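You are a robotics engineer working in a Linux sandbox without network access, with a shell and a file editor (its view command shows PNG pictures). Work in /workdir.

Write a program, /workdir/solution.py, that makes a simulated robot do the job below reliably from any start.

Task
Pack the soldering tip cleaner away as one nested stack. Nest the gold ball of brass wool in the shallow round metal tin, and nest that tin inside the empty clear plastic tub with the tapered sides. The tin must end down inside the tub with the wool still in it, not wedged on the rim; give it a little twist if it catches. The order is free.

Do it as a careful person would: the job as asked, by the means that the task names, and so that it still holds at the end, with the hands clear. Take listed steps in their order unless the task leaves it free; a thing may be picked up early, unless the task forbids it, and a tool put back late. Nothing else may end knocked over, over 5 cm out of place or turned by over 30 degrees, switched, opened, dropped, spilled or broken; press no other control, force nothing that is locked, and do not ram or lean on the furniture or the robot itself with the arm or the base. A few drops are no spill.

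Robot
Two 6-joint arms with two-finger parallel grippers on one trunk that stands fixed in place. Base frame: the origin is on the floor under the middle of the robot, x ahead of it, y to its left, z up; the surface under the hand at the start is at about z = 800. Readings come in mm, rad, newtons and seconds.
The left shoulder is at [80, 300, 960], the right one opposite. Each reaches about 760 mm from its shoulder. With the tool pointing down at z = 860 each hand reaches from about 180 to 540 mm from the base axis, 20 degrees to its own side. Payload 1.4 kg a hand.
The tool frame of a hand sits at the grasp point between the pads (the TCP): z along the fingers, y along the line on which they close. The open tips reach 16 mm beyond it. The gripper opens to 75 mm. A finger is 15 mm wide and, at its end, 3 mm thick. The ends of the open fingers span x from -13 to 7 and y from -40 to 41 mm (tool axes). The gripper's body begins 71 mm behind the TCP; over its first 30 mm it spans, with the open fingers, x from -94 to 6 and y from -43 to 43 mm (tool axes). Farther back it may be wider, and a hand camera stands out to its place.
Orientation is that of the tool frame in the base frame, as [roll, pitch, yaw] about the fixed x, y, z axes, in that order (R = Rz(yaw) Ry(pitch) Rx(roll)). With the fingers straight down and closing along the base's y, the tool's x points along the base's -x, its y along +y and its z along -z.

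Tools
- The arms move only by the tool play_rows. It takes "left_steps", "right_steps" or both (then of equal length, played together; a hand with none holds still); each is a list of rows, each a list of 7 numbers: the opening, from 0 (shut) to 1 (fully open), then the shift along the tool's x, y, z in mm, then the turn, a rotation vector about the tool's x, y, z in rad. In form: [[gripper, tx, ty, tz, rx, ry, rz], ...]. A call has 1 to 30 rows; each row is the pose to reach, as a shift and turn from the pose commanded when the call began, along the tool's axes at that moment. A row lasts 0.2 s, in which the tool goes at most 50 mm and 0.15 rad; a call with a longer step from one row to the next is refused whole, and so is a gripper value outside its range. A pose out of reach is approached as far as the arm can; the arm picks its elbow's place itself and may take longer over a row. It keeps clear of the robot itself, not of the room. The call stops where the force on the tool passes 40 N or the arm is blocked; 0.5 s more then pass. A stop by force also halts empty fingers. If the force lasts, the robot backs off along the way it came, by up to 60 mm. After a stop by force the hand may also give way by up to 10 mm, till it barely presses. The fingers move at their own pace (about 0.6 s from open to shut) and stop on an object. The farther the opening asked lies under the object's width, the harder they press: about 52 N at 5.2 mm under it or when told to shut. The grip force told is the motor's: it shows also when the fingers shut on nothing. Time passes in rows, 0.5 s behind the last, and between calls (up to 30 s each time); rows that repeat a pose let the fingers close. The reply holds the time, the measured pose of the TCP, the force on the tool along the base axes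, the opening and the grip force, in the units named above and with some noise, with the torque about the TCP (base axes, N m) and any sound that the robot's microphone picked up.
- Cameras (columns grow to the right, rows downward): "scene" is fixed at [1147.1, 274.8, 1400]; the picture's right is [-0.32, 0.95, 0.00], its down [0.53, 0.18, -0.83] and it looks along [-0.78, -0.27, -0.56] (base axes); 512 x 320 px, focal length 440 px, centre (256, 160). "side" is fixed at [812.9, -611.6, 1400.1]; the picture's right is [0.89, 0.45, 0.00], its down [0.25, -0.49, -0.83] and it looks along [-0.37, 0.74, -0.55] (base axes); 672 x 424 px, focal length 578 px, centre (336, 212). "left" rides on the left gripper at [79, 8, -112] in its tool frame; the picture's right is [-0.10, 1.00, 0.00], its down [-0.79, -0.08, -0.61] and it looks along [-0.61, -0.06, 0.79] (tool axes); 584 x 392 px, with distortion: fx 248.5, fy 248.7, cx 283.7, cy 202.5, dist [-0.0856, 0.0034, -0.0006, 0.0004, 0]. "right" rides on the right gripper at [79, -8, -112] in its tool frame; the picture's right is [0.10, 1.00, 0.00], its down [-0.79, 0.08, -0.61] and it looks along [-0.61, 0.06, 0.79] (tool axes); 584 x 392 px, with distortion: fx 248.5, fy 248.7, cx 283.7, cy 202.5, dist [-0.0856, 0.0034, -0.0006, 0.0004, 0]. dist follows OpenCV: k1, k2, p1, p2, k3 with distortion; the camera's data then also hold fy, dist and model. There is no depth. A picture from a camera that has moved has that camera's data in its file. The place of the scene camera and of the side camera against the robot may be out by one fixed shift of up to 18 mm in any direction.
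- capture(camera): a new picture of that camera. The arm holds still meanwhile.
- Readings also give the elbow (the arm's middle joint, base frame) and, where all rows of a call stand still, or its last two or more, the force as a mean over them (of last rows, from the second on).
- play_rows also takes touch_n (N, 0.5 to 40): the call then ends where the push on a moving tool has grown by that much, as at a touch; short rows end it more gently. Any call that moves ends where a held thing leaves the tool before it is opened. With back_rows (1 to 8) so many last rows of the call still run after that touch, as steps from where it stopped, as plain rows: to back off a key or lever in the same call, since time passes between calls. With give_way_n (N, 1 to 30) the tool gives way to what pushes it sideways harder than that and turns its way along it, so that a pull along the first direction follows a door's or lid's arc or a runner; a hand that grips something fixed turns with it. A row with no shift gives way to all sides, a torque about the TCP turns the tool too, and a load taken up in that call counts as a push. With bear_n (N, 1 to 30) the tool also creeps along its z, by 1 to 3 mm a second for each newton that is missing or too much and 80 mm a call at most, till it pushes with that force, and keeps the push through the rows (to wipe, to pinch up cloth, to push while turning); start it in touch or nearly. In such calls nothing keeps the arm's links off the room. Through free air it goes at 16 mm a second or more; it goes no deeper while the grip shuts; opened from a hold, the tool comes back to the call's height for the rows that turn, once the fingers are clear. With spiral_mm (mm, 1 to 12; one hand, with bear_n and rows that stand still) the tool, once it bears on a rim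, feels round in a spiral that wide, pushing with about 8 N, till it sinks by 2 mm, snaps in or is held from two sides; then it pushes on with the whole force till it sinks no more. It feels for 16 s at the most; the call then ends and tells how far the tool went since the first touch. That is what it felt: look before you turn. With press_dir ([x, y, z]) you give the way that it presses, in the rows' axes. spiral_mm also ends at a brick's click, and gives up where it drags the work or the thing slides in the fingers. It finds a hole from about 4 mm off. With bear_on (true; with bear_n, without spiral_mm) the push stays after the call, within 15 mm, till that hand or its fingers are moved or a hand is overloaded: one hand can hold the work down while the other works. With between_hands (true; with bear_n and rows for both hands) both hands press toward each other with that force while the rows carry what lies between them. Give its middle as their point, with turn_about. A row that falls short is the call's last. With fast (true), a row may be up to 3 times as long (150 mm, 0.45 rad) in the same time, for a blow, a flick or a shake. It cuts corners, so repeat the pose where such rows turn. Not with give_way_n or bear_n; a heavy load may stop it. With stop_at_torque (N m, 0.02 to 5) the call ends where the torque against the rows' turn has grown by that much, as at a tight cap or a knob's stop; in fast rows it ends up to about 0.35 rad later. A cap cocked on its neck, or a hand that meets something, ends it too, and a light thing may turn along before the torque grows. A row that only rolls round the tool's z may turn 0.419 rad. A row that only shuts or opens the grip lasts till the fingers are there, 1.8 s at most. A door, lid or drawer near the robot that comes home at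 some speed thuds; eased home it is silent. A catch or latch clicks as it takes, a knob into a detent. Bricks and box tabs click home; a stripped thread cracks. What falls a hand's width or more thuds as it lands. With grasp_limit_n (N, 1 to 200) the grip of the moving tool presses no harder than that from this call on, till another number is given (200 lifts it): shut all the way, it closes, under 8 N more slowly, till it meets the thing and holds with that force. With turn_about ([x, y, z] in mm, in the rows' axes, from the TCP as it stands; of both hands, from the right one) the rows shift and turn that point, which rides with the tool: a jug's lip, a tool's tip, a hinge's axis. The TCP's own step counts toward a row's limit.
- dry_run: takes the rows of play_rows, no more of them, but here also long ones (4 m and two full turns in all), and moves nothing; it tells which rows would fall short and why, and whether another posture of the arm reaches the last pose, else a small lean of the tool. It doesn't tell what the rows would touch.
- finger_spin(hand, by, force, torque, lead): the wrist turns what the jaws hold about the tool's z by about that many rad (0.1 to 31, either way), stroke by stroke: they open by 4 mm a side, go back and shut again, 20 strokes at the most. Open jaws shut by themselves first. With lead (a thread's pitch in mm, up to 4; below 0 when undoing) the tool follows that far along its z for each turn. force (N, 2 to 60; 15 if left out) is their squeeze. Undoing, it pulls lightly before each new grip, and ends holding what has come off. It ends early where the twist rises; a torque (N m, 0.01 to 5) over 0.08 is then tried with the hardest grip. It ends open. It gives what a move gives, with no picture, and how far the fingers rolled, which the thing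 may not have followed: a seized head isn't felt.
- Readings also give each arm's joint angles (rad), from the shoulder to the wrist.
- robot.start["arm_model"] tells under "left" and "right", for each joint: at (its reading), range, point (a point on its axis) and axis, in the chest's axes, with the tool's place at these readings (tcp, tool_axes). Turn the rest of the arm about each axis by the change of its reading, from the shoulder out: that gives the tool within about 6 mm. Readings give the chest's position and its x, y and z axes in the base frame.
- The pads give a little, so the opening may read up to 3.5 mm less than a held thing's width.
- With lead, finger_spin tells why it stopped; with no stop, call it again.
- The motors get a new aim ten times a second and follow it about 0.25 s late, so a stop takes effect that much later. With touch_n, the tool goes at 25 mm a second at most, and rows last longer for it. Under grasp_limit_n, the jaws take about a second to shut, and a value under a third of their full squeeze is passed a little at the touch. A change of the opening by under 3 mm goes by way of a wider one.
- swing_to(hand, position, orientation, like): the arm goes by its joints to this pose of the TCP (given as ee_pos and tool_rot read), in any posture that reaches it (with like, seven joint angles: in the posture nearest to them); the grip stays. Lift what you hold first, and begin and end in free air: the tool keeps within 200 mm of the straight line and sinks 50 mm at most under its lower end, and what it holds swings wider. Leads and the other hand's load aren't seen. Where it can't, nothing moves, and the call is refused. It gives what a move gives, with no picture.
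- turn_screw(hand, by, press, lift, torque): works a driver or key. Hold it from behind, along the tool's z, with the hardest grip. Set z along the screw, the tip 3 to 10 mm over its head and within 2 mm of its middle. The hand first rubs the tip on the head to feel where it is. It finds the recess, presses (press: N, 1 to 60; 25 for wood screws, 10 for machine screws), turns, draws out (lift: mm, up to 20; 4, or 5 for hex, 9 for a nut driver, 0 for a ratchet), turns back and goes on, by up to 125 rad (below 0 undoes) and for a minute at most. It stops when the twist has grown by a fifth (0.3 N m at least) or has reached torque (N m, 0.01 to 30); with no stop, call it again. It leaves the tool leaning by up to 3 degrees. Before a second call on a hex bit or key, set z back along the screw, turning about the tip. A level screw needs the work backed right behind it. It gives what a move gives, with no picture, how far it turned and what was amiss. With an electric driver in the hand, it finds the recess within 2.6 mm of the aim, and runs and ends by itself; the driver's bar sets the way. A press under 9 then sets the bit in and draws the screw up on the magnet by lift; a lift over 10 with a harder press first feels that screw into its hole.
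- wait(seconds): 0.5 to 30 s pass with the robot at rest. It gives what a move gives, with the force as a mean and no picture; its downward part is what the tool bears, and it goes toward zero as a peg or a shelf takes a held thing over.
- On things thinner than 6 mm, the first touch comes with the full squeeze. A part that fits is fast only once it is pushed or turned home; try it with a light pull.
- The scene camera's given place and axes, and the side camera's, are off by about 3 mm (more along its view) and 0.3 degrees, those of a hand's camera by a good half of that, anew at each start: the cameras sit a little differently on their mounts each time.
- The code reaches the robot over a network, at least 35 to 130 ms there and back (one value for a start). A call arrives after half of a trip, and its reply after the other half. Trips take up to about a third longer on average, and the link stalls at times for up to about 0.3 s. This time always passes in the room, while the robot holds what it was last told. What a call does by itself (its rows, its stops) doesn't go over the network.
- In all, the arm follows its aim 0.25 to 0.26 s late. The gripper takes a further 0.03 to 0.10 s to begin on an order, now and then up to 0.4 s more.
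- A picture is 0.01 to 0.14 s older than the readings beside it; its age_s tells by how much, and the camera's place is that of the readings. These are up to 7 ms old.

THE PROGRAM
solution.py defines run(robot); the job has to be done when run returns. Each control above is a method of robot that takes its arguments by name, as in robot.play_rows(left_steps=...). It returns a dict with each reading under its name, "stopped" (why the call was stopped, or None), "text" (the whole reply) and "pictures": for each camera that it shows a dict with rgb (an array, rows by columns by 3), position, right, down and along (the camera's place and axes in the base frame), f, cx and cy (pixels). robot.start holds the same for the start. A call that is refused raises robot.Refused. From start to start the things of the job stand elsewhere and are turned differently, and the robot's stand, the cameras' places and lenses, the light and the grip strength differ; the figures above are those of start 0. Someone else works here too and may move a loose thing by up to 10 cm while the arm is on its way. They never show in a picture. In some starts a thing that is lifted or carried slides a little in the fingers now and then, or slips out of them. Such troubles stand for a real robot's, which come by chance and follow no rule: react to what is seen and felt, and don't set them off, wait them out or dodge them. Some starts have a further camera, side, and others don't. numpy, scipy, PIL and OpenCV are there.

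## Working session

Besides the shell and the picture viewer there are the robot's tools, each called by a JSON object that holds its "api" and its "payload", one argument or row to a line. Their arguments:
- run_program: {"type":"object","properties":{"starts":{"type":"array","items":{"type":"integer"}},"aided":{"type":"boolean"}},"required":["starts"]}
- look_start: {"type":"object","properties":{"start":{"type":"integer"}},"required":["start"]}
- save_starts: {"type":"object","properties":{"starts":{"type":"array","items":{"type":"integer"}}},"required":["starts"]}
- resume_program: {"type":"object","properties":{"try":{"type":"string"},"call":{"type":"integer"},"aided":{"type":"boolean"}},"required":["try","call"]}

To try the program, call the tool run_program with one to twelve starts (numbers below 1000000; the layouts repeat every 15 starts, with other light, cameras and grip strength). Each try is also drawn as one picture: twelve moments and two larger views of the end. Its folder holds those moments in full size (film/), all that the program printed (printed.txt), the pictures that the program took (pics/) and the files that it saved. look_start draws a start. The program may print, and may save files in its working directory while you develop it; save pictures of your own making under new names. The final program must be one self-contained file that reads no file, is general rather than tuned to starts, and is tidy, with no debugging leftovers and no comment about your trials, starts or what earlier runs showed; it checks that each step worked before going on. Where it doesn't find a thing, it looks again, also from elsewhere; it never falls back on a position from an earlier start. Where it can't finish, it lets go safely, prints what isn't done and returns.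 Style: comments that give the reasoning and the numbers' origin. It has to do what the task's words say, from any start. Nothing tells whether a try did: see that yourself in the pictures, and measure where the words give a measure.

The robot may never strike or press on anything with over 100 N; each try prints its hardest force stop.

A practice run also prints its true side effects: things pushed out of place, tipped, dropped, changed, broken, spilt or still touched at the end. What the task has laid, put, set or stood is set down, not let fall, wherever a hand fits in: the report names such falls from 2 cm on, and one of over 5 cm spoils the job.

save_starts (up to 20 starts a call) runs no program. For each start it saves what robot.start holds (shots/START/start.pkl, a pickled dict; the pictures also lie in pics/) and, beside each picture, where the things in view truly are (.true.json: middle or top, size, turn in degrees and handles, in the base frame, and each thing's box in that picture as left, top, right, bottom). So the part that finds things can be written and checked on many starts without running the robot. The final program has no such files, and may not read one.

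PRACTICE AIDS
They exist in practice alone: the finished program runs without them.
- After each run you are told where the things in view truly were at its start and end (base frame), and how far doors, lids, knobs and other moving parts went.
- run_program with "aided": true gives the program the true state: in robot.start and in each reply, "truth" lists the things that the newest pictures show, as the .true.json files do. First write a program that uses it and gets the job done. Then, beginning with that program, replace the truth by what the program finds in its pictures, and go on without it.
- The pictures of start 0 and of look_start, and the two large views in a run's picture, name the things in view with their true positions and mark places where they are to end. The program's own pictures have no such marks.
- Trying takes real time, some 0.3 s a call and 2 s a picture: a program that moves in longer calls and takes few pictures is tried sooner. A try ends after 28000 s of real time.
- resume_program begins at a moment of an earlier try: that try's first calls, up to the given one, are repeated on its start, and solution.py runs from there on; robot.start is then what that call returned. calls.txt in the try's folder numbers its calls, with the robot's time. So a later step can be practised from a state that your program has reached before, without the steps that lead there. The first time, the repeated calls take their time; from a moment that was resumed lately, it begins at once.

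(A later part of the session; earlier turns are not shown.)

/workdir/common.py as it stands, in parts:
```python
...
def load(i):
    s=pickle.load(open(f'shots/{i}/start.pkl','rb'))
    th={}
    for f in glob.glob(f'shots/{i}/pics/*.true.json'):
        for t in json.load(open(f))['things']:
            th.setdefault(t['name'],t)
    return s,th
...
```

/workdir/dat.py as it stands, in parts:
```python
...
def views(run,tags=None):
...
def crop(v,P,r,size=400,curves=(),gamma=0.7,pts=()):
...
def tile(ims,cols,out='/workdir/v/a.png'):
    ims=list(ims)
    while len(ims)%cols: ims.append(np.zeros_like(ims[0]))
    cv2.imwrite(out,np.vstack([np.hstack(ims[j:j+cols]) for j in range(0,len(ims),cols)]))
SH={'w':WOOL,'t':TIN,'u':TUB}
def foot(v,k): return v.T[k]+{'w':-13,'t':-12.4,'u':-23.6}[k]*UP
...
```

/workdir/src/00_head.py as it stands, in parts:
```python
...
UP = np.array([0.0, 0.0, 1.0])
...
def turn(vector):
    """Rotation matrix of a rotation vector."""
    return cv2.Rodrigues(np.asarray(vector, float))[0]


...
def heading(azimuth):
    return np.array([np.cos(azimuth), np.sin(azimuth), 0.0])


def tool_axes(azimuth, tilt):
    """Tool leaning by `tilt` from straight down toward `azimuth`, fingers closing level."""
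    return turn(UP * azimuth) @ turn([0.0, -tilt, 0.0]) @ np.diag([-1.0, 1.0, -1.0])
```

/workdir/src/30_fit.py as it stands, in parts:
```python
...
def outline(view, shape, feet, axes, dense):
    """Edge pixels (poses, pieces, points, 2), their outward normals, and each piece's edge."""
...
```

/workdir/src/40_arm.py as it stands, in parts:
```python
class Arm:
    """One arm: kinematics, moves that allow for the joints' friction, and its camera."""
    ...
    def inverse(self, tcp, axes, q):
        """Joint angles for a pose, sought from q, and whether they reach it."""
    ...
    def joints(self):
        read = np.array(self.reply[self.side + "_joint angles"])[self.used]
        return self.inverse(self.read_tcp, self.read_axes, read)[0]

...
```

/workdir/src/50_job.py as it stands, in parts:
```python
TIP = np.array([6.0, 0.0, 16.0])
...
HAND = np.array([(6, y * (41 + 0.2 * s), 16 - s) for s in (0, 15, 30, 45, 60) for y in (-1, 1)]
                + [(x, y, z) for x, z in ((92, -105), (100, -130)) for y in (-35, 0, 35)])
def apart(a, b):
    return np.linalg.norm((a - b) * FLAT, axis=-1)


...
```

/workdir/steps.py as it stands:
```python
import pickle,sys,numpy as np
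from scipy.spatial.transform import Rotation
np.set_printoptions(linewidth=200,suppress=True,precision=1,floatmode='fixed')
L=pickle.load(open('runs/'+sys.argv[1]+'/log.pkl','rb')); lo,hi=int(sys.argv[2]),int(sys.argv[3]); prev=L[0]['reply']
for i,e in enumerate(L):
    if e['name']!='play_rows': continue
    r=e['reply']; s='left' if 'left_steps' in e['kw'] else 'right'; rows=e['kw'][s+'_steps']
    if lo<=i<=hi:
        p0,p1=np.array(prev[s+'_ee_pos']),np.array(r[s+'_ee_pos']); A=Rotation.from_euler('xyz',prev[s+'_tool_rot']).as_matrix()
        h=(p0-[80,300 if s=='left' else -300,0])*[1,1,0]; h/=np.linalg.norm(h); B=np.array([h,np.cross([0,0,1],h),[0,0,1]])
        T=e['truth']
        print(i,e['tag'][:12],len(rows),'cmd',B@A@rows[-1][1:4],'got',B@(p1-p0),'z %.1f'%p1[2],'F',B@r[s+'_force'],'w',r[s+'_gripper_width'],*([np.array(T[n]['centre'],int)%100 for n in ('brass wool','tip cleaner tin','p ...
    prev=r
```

{"api": "run_program", "payload": {
  "starts": [0],
  "aided": true
}}

```text
start 0: the program ran to its end; ended at 37 s after 110 calls; force stops 0; side effects: none; picture: runs/020_start0/film.png
truly, at the start (base frame, mm): brass wool middle [623.0, -120.0, 813.0], turned -136.0 degrees; tip cleaner tin middle [630.0, 0.0, 812.0], turned -90.0 degrees; plastic tub middle [642.0, 123.0, 824.0], turned -137.0 degrees; rechargeable battery middle [508.0, 326.0, 828.0], turned -15.0 degrees; rechargeable battery middle [510.0, 348.0, 828.0], turned -38.0 degrees; cross-head terminal screw middle [523.0, -256.0, 828.0], turned to 0.0 degrees (shut 0.0, open 340.0); rechargeable battery middle [511.0, 369.0, 828.0], turned -61.0 degrees; cleaning brush middle [515.0, -380.0, 817.0], turned -78.0 degrees; stripped wire middle [531.0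, -257.0, 817.0], turned -7.0 degrees; rechargeable battery middle [513.0, 391.0, 828.0], turned -84.0 degrees; terminal block middle [525.0, -240.0, 813.0], turned -97.0 degrees; battery rack middle [512.0, 380.0, 808.0], turned -94.0 degrees; slotted terminal screw middle [527.0, -224.0, 828.0], turned to 0.0 degrees (shut 0.0, open 340.0); repair form pad middle [529.0, 226.0, 803.0], turned -97.0 degrees; rechargeable battery middle [514.0, 412.0, 828.0], turned -107.0 degrees; stripped wire middle [535.0, -225.0, 817.0], turned -7.0 degrees
truly, at the end (base frame, mm): brass wool middle [623.0, -120.0, 813.0], turned -136.0 degrees; tip cleaner tin middle [630.0, 0.0, 812.0], turned -90.0 degrees; plastic tub middle [642.0, 123.0, 824.0], turned -137.0 degrees; sooted glass fuse middle [596.0, -58.0, 803.0], turned -55.0 degrees; lamp driver board middle [525.0, -10.0, 809.0], turned -71.0 degrees; rechargeable battery middle [508.0, 326.0, 828.0], turned -15.0 degrees; rechargeable battery middle [510.0, 348.0, 828.0], turned -38.0 degrees; rechargeable battery middle [511.0, 369.0, 828.0], turned -61.0 degrees; radio board middle [535.0, -115.0, 809.0], turned -114.0 degrees; rechargeable battery middle [513.0, 391.0, 828.0], turned -84.0 degrees; battery rack middle [512.0, 380.0, 808.0], turned -94.0 degrees; repair form pad middle [529.0, 226.0, 803.0], turned -97.0 degrees; rechargeable battery middle [514.0, 412.0, 828.0], turned -107.0 degrees; pouch zip middle [742.0, -87.0, 817.0], slid to 0.0 (shut 0.0, open 110.0); rechargeable battery middle [516.0, 434.0, 828.0], turned -130.0 degrees; precision screwdriver middle [744.0, 59.0, 805.0], turned -134.0 degrees
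truly, parts that move: cross-head terminal screw turns from 0 (shut) to 340 (open) degrees: 0 at the start, 0 to 0 on the way, 0 at the end; slotted terminal screw turns from 0 (shut) to 340 (open) degrees: 0 at the start, 0 to 0 on the way, 0 at the end; pouch zip slides from 0 (shut) to 110 (open) mm: 0 at the start, 0 to 0 on the way, 0 at the end
r 595 elbow 0.89 z [0 0 0 0 0 0 0 0 0] dt 0.00
   nudged elbow 0.88 z [0 0 0 0 0 0 0 0 0] dt 0.00
r 607 elbow 0.72 z [0 0 0 0 0 0 0 0 0] dt 0.00
   nudged elbow 0.74 z [0 0 0 0 0 0 0 0 0] dt 0.00
r 615 elbow 0.66 z [-2  0  0  0  0  0  0  0  0] dt 0.00
   nudged elbow 0.65 z [0 0 0 0 0 0 0 0 0] dt 0.00
r 620 elbow 0.56 z [0 0 0 0 0 0 0 0 1] dt 0.00
   nudged elbow 0.52 z [0 0 0 0 0 0 0 0 0] dt 0.00
r 623 elbow 0.51 z [ 4  5  2 -1 -2 -2 -2 -1 -2] dt 0.00
   nudged elbow 0.50 z [0 0 0 0 0 0 0 0 0] dt 0.00
```

```bash
cd /workdir && cat > t14.py <<'E'
from dat import *
class Rb: start=pickle.load(open('shots/0/start.pkl','rb'))
arm=Arm(Rb,'right'); az=0.4
print(np.degrees(arm.limits))
for h in (12,60,85):
  for e in (0.45,0.6,0.8,1.0):
    out=[]
    for t in (30,35,40,45,50,55,58,62,66,70):
        A=tool_axes(az,np.radians(t)); r=540
        while True:
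            q,ok=arm.inverse(arm.base+heading(az)*r+UP*(803+h)-A@TIP,A,arm.home)
            if not ok or q[2]<e: break
            r+=2
        out.append(r)
    print('h',h,'elbow',e,out)
for t in (45,50,55,58,62,66,70):
    A=tool_axes(0,np.radians(t)); print(t,((HAND-TIP)@A.T)[-6:,2].min().round(1))
E
python3 t14.py; grep PICKED runs/018_start[26]/notes.txt | cut -c1-120;  python3 steps.py 018_start6 36 60
```

```text
[[-148.  173.]
 [ -88.  118.]
 [   2.  175.]
 [ -88.   88.]
 [   2.  178.]
 [-118.  118.]]
h 12 elbow 0.45 [608, 632, 654, 676, 696, 714, 724, 736, 748, 758]
h 12 elbow 0.6 [604, 626, 648, 670, 690, 708, 718, 732, 742, 752]
h 12 elbow 0.8 [592, 614, 636, 658, 678, 696, 706, 720, 730, 740]
h 12 elbow 1.0 [574, 598, 620, 640, 662, 680, 690, 702, 714, 724]
h 60 elbow 0.45 [596, 620, 644, 666, 688, 708, 718, 732, 746, 756]
h 60 elbow 0.6 [592, 614, 638, 660, 682, 702, 714, 728, 740, 752]
h 60 elbow 0.8 [578, 602, 626, 648, 670, 690, 702, 716, 728, 740]
h 60 elbow 1.0 [562, 586, 608, 632, 652, 674, 684, 698, 712, 722]
h 85 elbow 0.45 [588, 612, 636, 660, 682, 702, 714, 728, 742, 754]
h 85 elbow 0.6 [582, 606, 630, 654, 676, 696, 708, 724, 736, 748]
h 85 elbow 0.8 [570, 594, 618, 642, 664, 684, 696, 712, 724, 736]
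h 85 elbow 1.0 [552, 576, 600, 624, 646, 668, 680, 694, 708, 720]
45 24.7
50 11.9
55 -1.0
58 -8.8
62 -19.1
66 -29.3
70 -39.4
runs/018_start2/notes.txt:31 PICKED wool right tilt 39 skew -0.0 tips up 11.6 fwd 1.9 lat 0.3 w 49.4 ool687,-184,813/0 t
runs/018_start2/notes.txt:88 PICKED full left tilt 46 skew -0.0 tips up 9.5 fwd -5.1 lat 1.5 w 59.2 ool628,-50,817/0 tin
runs/018_start6/notes.txt:34 PICKED wool right tilt 50 skew -0.0 tips up 11.3 fwd -0.9 lat 0.2 w 49.0 ool664,-120,815/4 
runs/018_start6/notes.txt:92 PICKED full left tilt 47 skew 0.0 tips up 10.5 fwd -2.6 lat -0.7 w 59.2 ool671,7,817/0 tin6
36 aim 2 cmd [-0.0 -0.0  4.0] got [-2.0  0.3 -0.3] z 878.3 F [ 1.7 -1.0 -2.5] w 49.0
37 aim 2 cmd [ 0.0 -0.0  4.3] got [ 0.6 -0.6  8.8] z 887.1 F [ 3.5  0.2 -1.1] w 49.0
38 aim 12 cmd [ 42.9 118.6 -23.8] got [ 43.8 115.9 -12.8] z 874.3 F [-10.7  -1.7  -0.8] w 49.0
40 aim 2 cmd [ 5.3  2.7 -0.2] got [ 4.6  1.3 -9.5] z 864.8 F [ 8.8 -0.1  0.1] w 49.0
42 aim 2 cmd [0.0 2.1 0.0] got [-0.1  2.8 -0.4] z 864.4 F [ 0.5  0.2 -0.8] w 49.0
43 lower_into 2 cmd [-0.0  0.0 -4.5] got [1.3 0.0 0.7] z 865.1 F [ 6.7 -0.6 -1.8] w 49.0
44 lower_into 2 cmd [-7.2  0.2 -9.0] got [-4.2  0.4 -3.5] z 861.6 F [ 7.5 -0.7  1.4] w 49.0
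45 lower_into 2 cmd [ 3.7 -0.1 -2.3] got [1.3 0.2 0.3] z 861.9 F [ 5.7 -0.2  0.7] w 49.0
46 lower_into 2 cmd [ 0.9 -4.7 -3.6] got [ 1.1 -2.6 -5.3] z 856.6 F [ 2.5 -0.3  1.3] w 49.0
47 lower_into 2 cmd [ 0.1  2.7 -2.0] got [-0.6  1.6 -5.4] z 851.2 F [ 4.0 -1.1  1.0] w 49.0
48 release 3 cmd [0.0 0.0 0.0] got [ 1.1  0.1 -1.9] z 849.3 F [ 3.8  0.8 -0.4] w 51.8
49 release 2 cmd [-2.6  0.0  9.7] got [-4.5  0.0  0.8] z 850.1 F [ 5.0  0.6 -1.5] w 51.8
50 release 2 cmd [ 0.0 -0.0  6.1] got [-2.8  0.0  3.8] z 853.9 F [12.4  0.1 -1.9] w 51.8
51 release 2 cmd [ 0.0 -0.0  2.3] got [1.0 0.4 4.0] z 857.9 F [-1.3  0.5 -2.0] w 51.8
52 release 3 cmd [0.0 0.0 0.0] got [ 3.6  0.1 15.1] z 873.0 F [-2.2  0.1  0.2] w 47.9
53 release 3 cmd [0.0 0.0 0.0] got [-1.1 -0.3 -1.0] z 872.0 F [-6.1 -0.0 -0.7] w 51.8
54 release 4 cmd [ 0.3 -0.1 21.0] got [-1.0 -0.2  8.0] z 880.0 F [-5.5 -0.7 -1.8] w 51.8
55 release 3 cmd [ 0.1 -0.0 13.0] got [ 0.5 -0.1 12.3] z 892.3 F [ 3.9 -1.3 -1.3] w 51.8
56 release 3 cmd [0.0 0.0 0.0] got [-1.3  0.0 -0.9] z 891.4 F [ 7.7 -0.4 -0.1] w 74.8
57 locate 5 cmd [-112.0    2.4   60.4] got [-108.7    1.9   62.2] z 953.6 F [6.9 0.4 1.1] w 74.8
59 park 4 cmd [-67.8   1.8  -0.3] got [-71.3   1.8   2.8] z 956.4 F [ 5.7 -0.8  0.9] w 74.8
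60 park 9 cmd [-198.8 -152.5  -11.6] got [-196.3 -152.4  -11.4] z 945.0 F [ 4.2 -1.6  0.5] w 74.8
```

```bash
cd /workdir && cat > jl.py <<'E'
from dat import *
run,side,lo,hi=sys.argv[1],sys.argv[2],int(sys.argv[3]),int(sys.argv[4])
L=pickle.load(open('runs/'+run+'/log.pkl','rb'))
class Rb: start=L[0]['reply']
arm=Arm(Rb,side); P,A=arm.read_tcp,arm.read_axes; q=arm.joints(); c=q
for i,e in enumerate(L):
    if e['name']!='play_rows': continue
    arm.reply=e['reply']
    if side+'_steps' not in e['kw']: continue
    row=np.array(e['kw'][side+'_steps'][-1]); P,A=P+A@row[1:4],A@turn(row[4:])
    q1=arm.joints(); c1=arm.inverse(P,A,q1)[0]
    f=lambda v:' '.join('%4.0f'%x for x in v[:4]*1e3)
    if lo<=i<=hi: print(i,e['tag'][:5],'dcmd',f(c1-c),'| dq',f(q1-q),'| play',f(c1-q1),'| elbow %.2f'%q1[2])
    q,c=q1,c1
E
python3 jl.py 018_start4 left 86 130
```

```text
86 pick dcmd    4  412 -567  188 | dq    0  420 -589  196 | play   -0    5   14   -5 | elbow 0.64
88 pick dcmd    2  126 -116   -4 | dq    3  102  -75  -23 | play   -1   28  -28   14 | elbow 0.57
90 pick dcmd    2   12   -0  -31 | dq    0   29  -41    3 | play    1   12   13  -19 | elbow 0.53
91 pick dcmd    1   10   -0   -9 | dq    2   26  -25    5 | play    1   -5   38  -34 | elbow 0.50
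92 pick dcmd   -0    5   -0   -2 | dq   -1   -6   20  -23 | play    2    6   18  -13 | elbow 0.52
93 pick dcmd   -0    3   -0   33 | dq    1    2   17   18 | play    1    7    0    2 | elbow 0.54
94 pick dcmd    0    2   -0  -14 | dq    0   13  -24    9 | play    1   -3   25  -21 | elbow 0.52
95 pick dcmd    0    2   -0  -15 | dq   -0   18  -17   -8 | play    1  -18   41  -27 | elbow 0.50
97 pick dcmd    2   10   -0  -19 | dq    0    6    4  -17 | play    3  -14   37  -29 | elbow 0.50
98 pick dcmd    2    7   -0  -12 | dq    2    7   -4  -13 | play    2  -14   41  -28 | elbow 0.50
99 pick dcmd   -0    4   -0   -2 | dq    1  -17   41  -28 | play    1    7    0   -3 | elbow 0.54
100 pick dcmd   -0    4   -0   -2 | dq    0    5   -9    7 | play    1    6    9  -12 | elbow 0.53
101 pick dcmd   -0    4   -0   -2 | dq   -0   -9   19  -14 | play    1   19   -9   -0 | elbow 0.55
102 pick dcmd   -0    4   -0   -2 | dq    0   -8   23  -16 | play    1   30  -33   14 | elbow 0.57
103 pick dcmd   -0    4   -0   -2 | dq    0   23  -35   12 | play    1   11    2    0 | elbow 0.54
104 pick dcmd  -11    0   -0   24 | dq   -6  -14   52  -10 | play   -5   25  -51   35 | elbow 0.59
105 pick dcmd    4    2    0  -46 | dq    2   26  -46  -16 | play   -2    1   -5    4 | elbow 0.54
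106 pick dcmd    2    0   -0   26 | dq    0   -7   22   10 | play   -0    8  -27   21 | elbow 0.57
108 pick dcmd    0    0   -0    0 | dq   -0    5  -10    5 | play   -0    3  -17   15 | elbow 0.56
110 aim dcmd    0 -137    3   65 | dq   -0 -122    7   80 | play    0  -12  -20    1 | elbow 0.56
111 aim dcmd    0  -16    0    6 | dq   -0   -4  -12   10 | play    1  -25   -8   -4 | elbow 0.55
112 aim dcmd    0   -6    0    2 | dq   -1    4  -26   18 | play    1  -35   18  -19 | elbow 0.53
113 aim dcmd -204 -190  329  -98 | dq -198 -197  341 -111 | play   -5  -28    6   -7 | elbow 0.87
115 aim dcmd    7   38   -0  -17 | dq    0   -1    4  -14 | play    2   11    2  -10 | elbow 0.87
116 aim dcmd    2   11   -0  -10 | dq    2   19   -7   -0 | play    2    3    9  -20 | elbow 0.86
117 aim dcmd   -0   10   -0   -9 | dq    1    0   14  -19 | play    1   13   -5  -10 | elbow 0.88
118 aim dcmd   -0    8   -0   -3 | dq   -0   19   -7    3 | play    2    2    2  -15 | elbow 0.87
119 aim dcmd   -0    4   -0   -2 | dq   -0   -1    3   -2 | play    2    8   -1  -14 | elbow 0.87
120 aim dcmd   -0    4   -0   -2 | dq    0    7   -5    2 | play    2    5    4  -18 | elbow 0.87
122 aim dcmd    3    1    0   -4 | dq    1    7   -6    1 | play    4   -1   10  -23 | elbow 0.86
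123 aim dcmd    2   -0    0    0 | dq    1   -0    0   -0 | play    5   -1   10  -23 | elbow 0.86
124 lower dcmd   -0    9   -0   -4 | dq    0   -0    6  -15 | play    5    9    4  -12 | elbow 0.87
125 lower dcmd   -0    8   -0   20 | dq    1    7   13   10 | play    3   10  -10   -2 | elbow 0.88
126 lower dcmd   -0   12   -0  -23 | dq    1   14   -8   -4 | play    2    8   -2  -21 | elbow 0.87
127 lower dcmd   -9   11   -0  -19 | dq   -6   13   -1  -23 | play   -1    7   -2  -16 | elbow 0.87
128 lower dcmd    4    5   -0   -3 | dq    3    5    5  -10 | play    0    7   -7  -10 | elbow 0.88
129 lower dcmd   -0    3   -0   18 | dq    1    0    5    2 | play   -0   10  -11    6 | elbow 0.88
130 lower dcmd   -0    4    0  -14 | dq   -1    6   -2   -5 | play    1    8   -9   -3 | elbow 0.88
```

```bash
cd /workdir && cat > t12.py <<'E'
from dat import *
ims=[]
for run in ('018_start1','018_start0','018_start2','018_start6','017_start3'):
    V=[v for v in views('runs/'+run) if 'u' in v.T and 't' in v.T and apart(v.T['u'],v.T['t'])<10 and v.T['t'][2]<818]
    for v in (V[:2]+V[2:6:3] if run=='018_start1' else V[:1]):
        ims.append(crop(v,v.T['u'],70,size=300))
tile(ims,4)
E
python3 t12.py
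```

```text
(no output)
```

View /workdir/v/a.png

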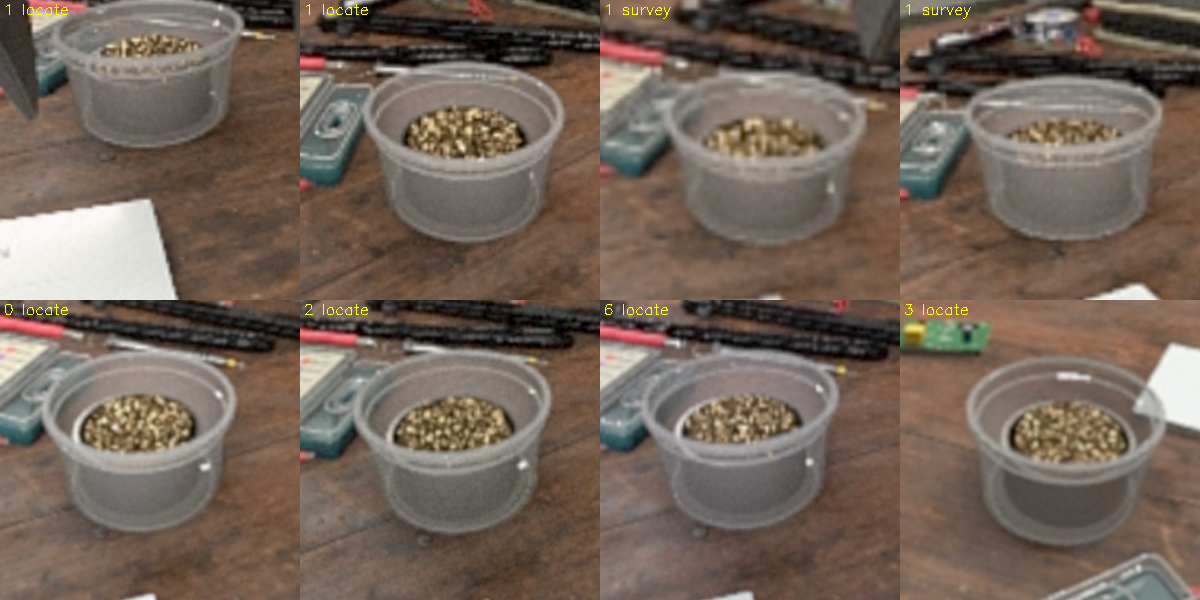

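```bash
cd /workdir && python3 steps.py 018_start1 139 160; python3 jl.py 018_start1 left 139 150; sed -n 144,150p runs/018_start1/calls.txt; python3 - <<'E'
import pickle,numpy as np
L=pickle.load(open('/workdir/runs/018_start1/log.pkl','rb'))
print(np.round(L[146]['kw']['left_steps'],2)); print(L[146]['reply']['text'][:600]); print(L[147]['reply']['pictures']['left'].keys(), L[147]['reply']['pictures']['left'].get('age_s'))
E
cat > solution.py <<'E'
import numpy as np
def run(robot):
    P=[]
    for i in range(24):
        p=robot.capture(camera='left')['pictures']['left']; P.append(p['position'])
    P=np.array(P); print((P-P[-1]).round().astype(int).T)
E
```

```text
139 lower_into 2 cmd [-3.0  0.0 -2.5] got [-5.0  0.5 -9.1] z 841.5 F [-0.8  0.9 -1.4] w 57.8
140 release 3 cmd [0.0 0.0 0.0] got [ 0.8 -0.3  4.3] z 845.8 F [ 0.8 -1.4 -0.8] w 60.9
141 release 2 cmd [ 2.2 -0.2 19.7] got [-0.3  0.0  7.0] z 852.8 F [ 2.6 -0.9 -2.0] w 60.9
142 release 3 cmd [0.0 0.0 0.0] got [ 0.2 -0.3  0.5] z 853.3 F [ 2.5  0.7 -1.5] w 55.8
143 release 3 cmd [0.0 0.0 0.0] got [1.4 0.2 3.7] z 857.0 F [ 2.4  0.9 -0.7] w 61.9
144 release 5 cmd [-0.0 -0.3 28.4] got [ 2.9 -0.3 40.3] z 897.3 F [-1.3  0.3 -1.5] w 61.9
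145 release 3 cmd [0.0 0.0 0.0] got [ 1.6 -0.0  4.6] z 901.9 F [6.0 0.7 1.1] w 74.8
146 locate 5 cmd [-89.8  -1.4   6.8] got [-95.0  -0.3  -6.5] z 895.4 F [-3.4 -0.4 -3.0] w 74.8
148 locate 4 cmd [ 5.1 65.6 31.6] got [ 8.0 64.5 42.0] z 937.4 F [-4.3 -1.0 -0.5] w 74.8
150 let_go 3 cmd [0.0 0.0 0.0] got [0.0 0.0 0.1] z 937.5 F [-3.9 -0.2 -1.5] w 74.8
151 survey 6 cmd [-162.0   18.7   46.9] got [-158.2   18.1   47.5] z 985.0 F [2.1 0.2 0.0] w 74.8
153 survey 5 cmd [ 72.6 -88.5  -4.6] got [ 67.2 -83.9  -5.3] z 979.7 F [-4.6  2.4 -2.3] w 74.8
155 survey 3 cmd [ 25.7  42.1 -50.7] got [ 28.6  39.8 -45.2] z 934.5 F [ 0.5 -1.2  1.5] w 74.8
157 survey 4 cmd [-36.1  73.3  18.4] got [-32.2  73.8   9.9] z 944.4 F [ 2.8  0.3 -0.3] w 74.8
159 park 4 cmd [-70.0   0.0  -1.0] got [-71.0   1.0   0.2] z 944.6 F [ 4.0 -0.4  0.8] w 74.8
160 park 8 cmd [-37.9  -7.2  -1.4] got [-41.2  -5.9   0.4] z 945.0 F [-4.3  1.0 -1.0] w 74.8
139 lower dcmd   -0    3   -0   12 | dq   -2  -12   53  -20 | play    2   -1  -24    6 | elbow 0.54
140 relea dcmd    0    0   -0    0 | dq    1    9  -34   23 | play    1  -10   10  -18 | elbow 0.50
141 relea dcmd    0  -37    5    4 | dq   -0  -25   24   -9 | play    1  -22  -10   -5 | elbow 0.53
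142 relea dcmd   -0    0   -0    0 | dq    1   -0   -1    0 | play    0  -21   -9   -5 | elbow 0.53
143 relea dcmd    0    0   -0    0 | dq   -0   -8    5   -7 | play    1  -13  -14    1 | elbow 0.53
144 relea dcmd    0  -53    3   19 | dq    0  -83   25   -4 | play    1   17  -36   24 | elbow 0.56
145 relea dcmd    0    0   -0    0 | dq    0   27  -70   41 | play    1  -10   34  -17 | elbow 0.49
146 locat dcmd    0 -524  910 -395 | dq   -1 -528  966 -424 | play    2   -7  -21   12 | elbow 1.45
148 locat dcmd -168    5 -122  108 | dq -165  -11 -130  106 | play   -1    9  -13   14 | elbow 1.32
150 let_g dcmd   -0    0   -0    0 | dq    0   -0   -0    0 | play   -1    9  -13   13 | elbow 1.32
144 177.9 s play_rows
145 179.2 s play_rows
146 180.8 s play_rows
147 180.8 s capture
148 183.5 s play_rows
149 183.6 s capture
150 185.6 s play_rows
[[ 1.000e+00  1.340e+01 -2.200e-01 -8.000e-01  0.000e+00  1.000e-02
  -0.000e+00]
 [ 1.000e+00  3.610e+01 -5.100e-01 -4.570e+00  0.000e+00  2.000e-02
  -0.000e+00]
 [ 1.000e+00  5.291e+01 -1.140e+00 -3.084e+01  0.000e+00  1.000e-02
  -1.000e-02]
 [ 1.000e+00  6.966e+01 -1.770e+00 -5.706e+01  0.000e+00 -1.000e-02
  -1.000e-02]
 [ 1.000e+00  6.966e+01 -1.770e+00 -5.706e+01  0.000e+00 -1.000e-02
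  -1.000e-02]]
time: 180.8
left_ee_pos: [560.6, 191.8, 895.4]
left_tool_rot: [3.138, 0.597, 2.918]
left_force: [-3.4, 0.4, -3.0]
left_torque: [0.01, -0.06, -0.01]
left_gripper_width: 74.8
left_grasp_force: 0.0
left_joint angles: [0.213, 0.597, 0.0, 1.45, 0.497, 1.567, -0.01]
left_elbow: [225.0, 263.9, 1177.9]
right_ee_pos: [393.5, -301.2, 942.4]
right_tool_rot: [3.141, 0.272, 3.093]
right_force: [-0.7, 1.4, 0.0]
right_torque: [-0.03, -0.02, -0.01]
right_gripper_width: 74.8
right_grasp_force: 0.1
right_joint angles: [-0.003, 0.159, 0.0, 1.791, 0.92, 1.583, 0.044]
right_elbow: [122.1, -300.1, 1221.0]
left join
dict_keys(['position', 'right', 'down', 'along', 'f', 'cx', 'cy', 'fy', 'dist', 'model', 'age_s', 'rgb']) 0.019
```

{"api": "resume_program", "payload": {
  "try": "018_start1",
  "call": 146,
  "aided": true
}}

```text
start 1: the program ran to its end; ended at 182 s after 24 calls; force stops 0; side effects: none; picture: runs/021_start1/film.png
truly, at the start (base frame, mm): brass wool middle [650.0, -60.0, 813.0], turned -90.0 degrees; tip cleaner tin middle [612.0, 38.0, 812.0], turned 103.0 degrees; plastic tub middle [642.0, 173.0, 824.0], turned -137.0 degrees; cleaning brush middle [515.0, -330.0, 817.0], turned -78.0 degrees; rechargeable battery middle [508.0, 376.0, 828.0], turned -15.0 degrees; repair form pad middle [529.0, 276.0, 803.0], turned -97.0 degrees; rechargeable battery middle [510.0, 398.0, 828.0], turned -38.0 degrees; rechargeable battery middle [511.0, 419.0, 828.0], turned -61.0 degrees; terminal block middle [525.0, -190.0, 813.0], turned -97.0 degrees; slotted terminal screw middle [527.0, -174.0, 828.0], turned to 0.0 degrees (shut 0.0, open 340.0); battery rack middle [512.0, 430.0, 808.0], turned -94.0 degrees; rechargeable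 battery middle [513.0, 441.0, 828.0], turned -84.0 degrees; rechargeable battery middle [514.0, 462.0, 828.0], turned -107.0 degrees; lid middle [610.0, -300.0, 847.0], turned -120.0 degrees; flux jar middle [610.0, -300.0, 825.0], turned -120.0 degrees; rechargeable battery middle [516.0, 484.0, 828.0], turned -130.0 degrees
truly, at the end (base frame, mm): brass wool middle [646.0, 173.0, 821.0], turned -52.0 degrees; tip cleaner tin middle [647.0, 173.0, 816.0], turned 120.0 degrees; plastic tub middle [648.0, 173.0, 824.0], turned -137.0 degrees; repair form pad middle [529.0, 276.0, 803.0], turned -97.0 degrees; cleaning brush middle [515.0, -330.0, 817.0], turned -78.0 degrees; lamp driver board middle [525.0, 40.0, 809.0], turned -71.0 degrees; cross-head terminal screw middle [523.0, -206.0, 828.0], turned to 0.0 degrees (shut 0.0, open 340.0); rechargeable battery middle [508.0, 376.0, 828.0], turned -15.0 degrees; slotted terminal screw middle [527.0, -174.0, 828.0], turned to 0.0 degrees (shut 0.0, open 340.0); terminal block middle [525.0, -190.0, 813.0], turned -97.0 degrees; rechargeable battery middle [510.0, 398.0, 828.0], turned -38.0 degrees; sooted glass fuse middle [596.0, -8.0, 803.0], turned -55.0 degrees; precision screwdriver middle [744.0, 109.0, 805.0], turned -134.0 degrees; lid middle [610.0, -300.0, 847.0], turned -120.0 degrees; rechargeable battery middle [511.0, 419.0, 828.0], turned -61.0 degrees; bit case latch middle [758.0, 307.0, 811.0], turned to 0.0 degrees (shut 0.0, open 75.0)
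truly, parts that move: slotted terminal screw turns from 0 (shut) to 340 (open) degrees: 0 at the start, 0 to 0 on the way, 0 at the end; pouch zip slides from 0 (shut) to 110 (open) mm: 0 at the start, 0 to 0 on the way, 0 at the end; tool pouch lid turns from 0 (shut) to 160 (open) degrees: -0 at the start, -0 to -0 on the way, -0 at the end; bit case latch turns from 0 (shut) to 75 (open) degrees: 0 at the start, 0 to 0 on the way, 0 at the end; bit case lid turns from 0 (shut) to 150 (open) degrees: -0 at the start, -0 to -0 on the way, -0 at the end; cross-head terminal screw turns from 0 (shut) to 340 (open) degrees: 0 at the start, 0 to 0 on the way, 0 at the end
[[-2 -2 -3 -3 -2 -2 -2 -2 -2 -2 -2 -2 -2 -2 -2 -1  0  0  0  0  0  0  0  0]
 [ 0  0  1  1  0  0  0  0  0  0  0  0  0  0  0  0  0  0  0  0  0  0  0  0]
 [-2 -2 -3 -2 -2 -2 -2 -2 -2 -2 -2 -2 -2 -2 -2 -1  0  0  0  0  0  0  0  0]]
```

```bash
cd /workdir && ls runs/021_start1/pics | head -8; cat > t15.py <<'E'
import cv2,glob,numpy as np,sys,json
fs=sorted(glob.glob(sys.argv[1]+'/pics/*_left.png'))[-24:]
ims=[cv2.imread(f,0).astype(np.float32) for f in fs]
t=ims[-1][230:330,230:350]
for f,im in zip(fs,ims):
    m=cv2.matchTemplate(im,t,cv2.TM_CCOEFF_NORMED); _,w,_,c=cv2.minMaxLoc(m); print(np.array(c)-230,end=' ')
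E
python3 t15.py runs/021_start1
```

```text
171_left.json
171_left.png
172_left.json
172_left.png
173_left.json
173_left.png
174_left.json
174_left.png
[0 0] [0 0] [0 0] [0 0] [0 0] [0 0] [0 0] [0 0] [0 0] [0 0] [0 0] [0 0] [0 0] [0 0] [0 0] [0 0] [0 0] [0 0] [0 0] [0 0] [0 0] [0 0] [0 0] [0 0] 
```

```bash
cd /workdir && cat > t15.py <<'E'
from dat import *
fs=sorted(glob.glob('runs/021_start1/pics/*_left.png'))
ims=[cv2.imread(f) for f in fs]
t=ims[-1][20:120,200:400]
for im in ims:
    m=cv2.matchTemplate(im,t,cv2.TM_CCOEFF_NORMED); _,w,_,c=cv2.minMaxLoc(m); print(np.array(c)-[200,20],end=' ')
v=[v for v in views('runs/018_start1') if v.i==147][0]
a=v.rgb[:,:,::-1].copy()
for k in 'u':
    p=outline(v,SH[k],foot(v,k)[None],UP[None],3)[0].reshape(-1,2)
    for u in p: cv2.circle(a,tuple(int(x) for x in u),1,(0,255,0),-1)
cv2.imwrite('v/a.png',np.hstack([a[::-1,::-1],ims[-1][::-1,::-1]]))
print(v.tcp,v.T)
E
python3 t15.py
```

```text
[ 5 58] [ 5 58] [ 5 57] [ 5 53] [ 5 50] [ 4 47] [ 4 41] [ 4 39] [ 3 34] [ 3 29] [ 3 26] [ 2 21] [ 2 19] [ 1 14] [0 9] [0 6] [0 2] [0 0] [0 0] [0 0] [0 0] [0 0] [0 0] [0 0] [559.9 190.  900.5] {'w': array([646., 173., 821.]), 't': array([647., 173., 816.]), 'u': array([648., 173., 824.])}
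```

View /workdir/v/a.png

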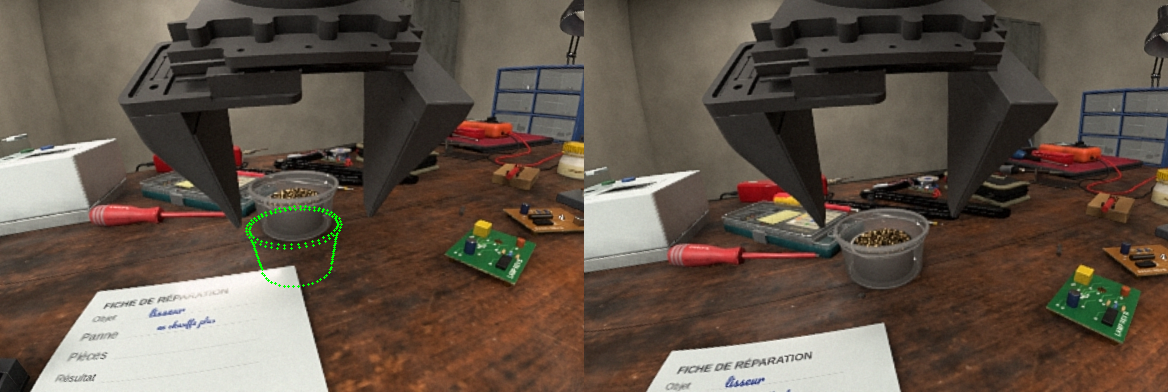

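```bash
cd /workdir && python3 - <<'E'
import json,glob,numpy as np
for f in sorted(glob.glob('runs/021_start1/pics/*_left.json'))[::2]:
    j=json.load(open(f)); print(f[-13:],np.round(j['position'],1),np.round(j['along'],3),j.get('age_s'))
import pickle
L=pickle.load(open('runs/018_start1/log.pkl','rb')); p=L[147]['reply']['pictures']['left']; print(p['position'],p['along'],L[147]['view'])
E
tail -26 runs/021_start1/calls.txt | tr '\n' ';'
```

```text
171_left.json [436.  228.1 943.5] [ 0.91  -0.267 -0.317] 0.042
173_left.json [434.8 228.5 943. ] [ 0.908 -0.266 -0.323] 0.042
175_left.json [435.1 228.4 943.3] [ 0.909 -0.266 -0.322] 0.031
177_left.json [435.6 228.3 943.6] [ 0.909 -0.266 -0.32 ] 0.031
179_left.json [435.6 228.3 943.6] [ 0.909 -0.266 -0.32 ] 0.04
181_left.json [435.5 228.3 943.6] [ 0.909 -0.266 -0.32 ] 0.04
183_left.json [435.5 228.3 943.5] [ 0.909 -0.266 -0.321] 0.05
185_left.json [435.6 228.3 943.6] [ 0.909 -0.266 -0.32 ] 0.026
187_left.json [437.3 227.9 945.4] [ 0.912 -0.267 -0.313] 0.035
189_left.json [437.5 227.9 945.5] [ 0.912 -0.267 -0.312] 0.035
191_left.json [437.5 227.9 945.6] [ 0.912 -0.267 -0.312] 0.044
193_left.json [437.5 227.9 945.6] [ 0.912 -0.267 -0.312] 0.044
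[435.9 228.3 943.2] [ 0.91   -0.2664 -0.3178] {'place': array([433.45755276, 227.21874111, 942.8518316 ]), 'axes': array([[ 0.29906564,  0.24748687,  0.92158016],
       [ 0.95214292, -0.14127459, -0.27104493],
       [ 0.0631158 ,  0.95853625, -0.27789324]])}
145 179.2 s play_rows;146 180.8 s play_rows;147 180.8 s capture;148 180.9 s capture;149 180.9 s capture;150 181.0 s capture;151 181.0 s capture;152 181.1 s capture;153 181.1 s capture;154 181.2 s capture;155 181.2 s capture;156 181.3 s capture;157 181.3 s capture;158 181.4 s capture;159 181.4 s capture;160 181.5 s capture;161 181.5 s capture;162 181.6 s capture;163 181.6 s capture;164 181.7 s capture;165 181.7 s capture;166 181.8 s capture;167 181.8 s capture;168 181.9 s capture;169 181.9 s capture;170 182.0 s capture;
```

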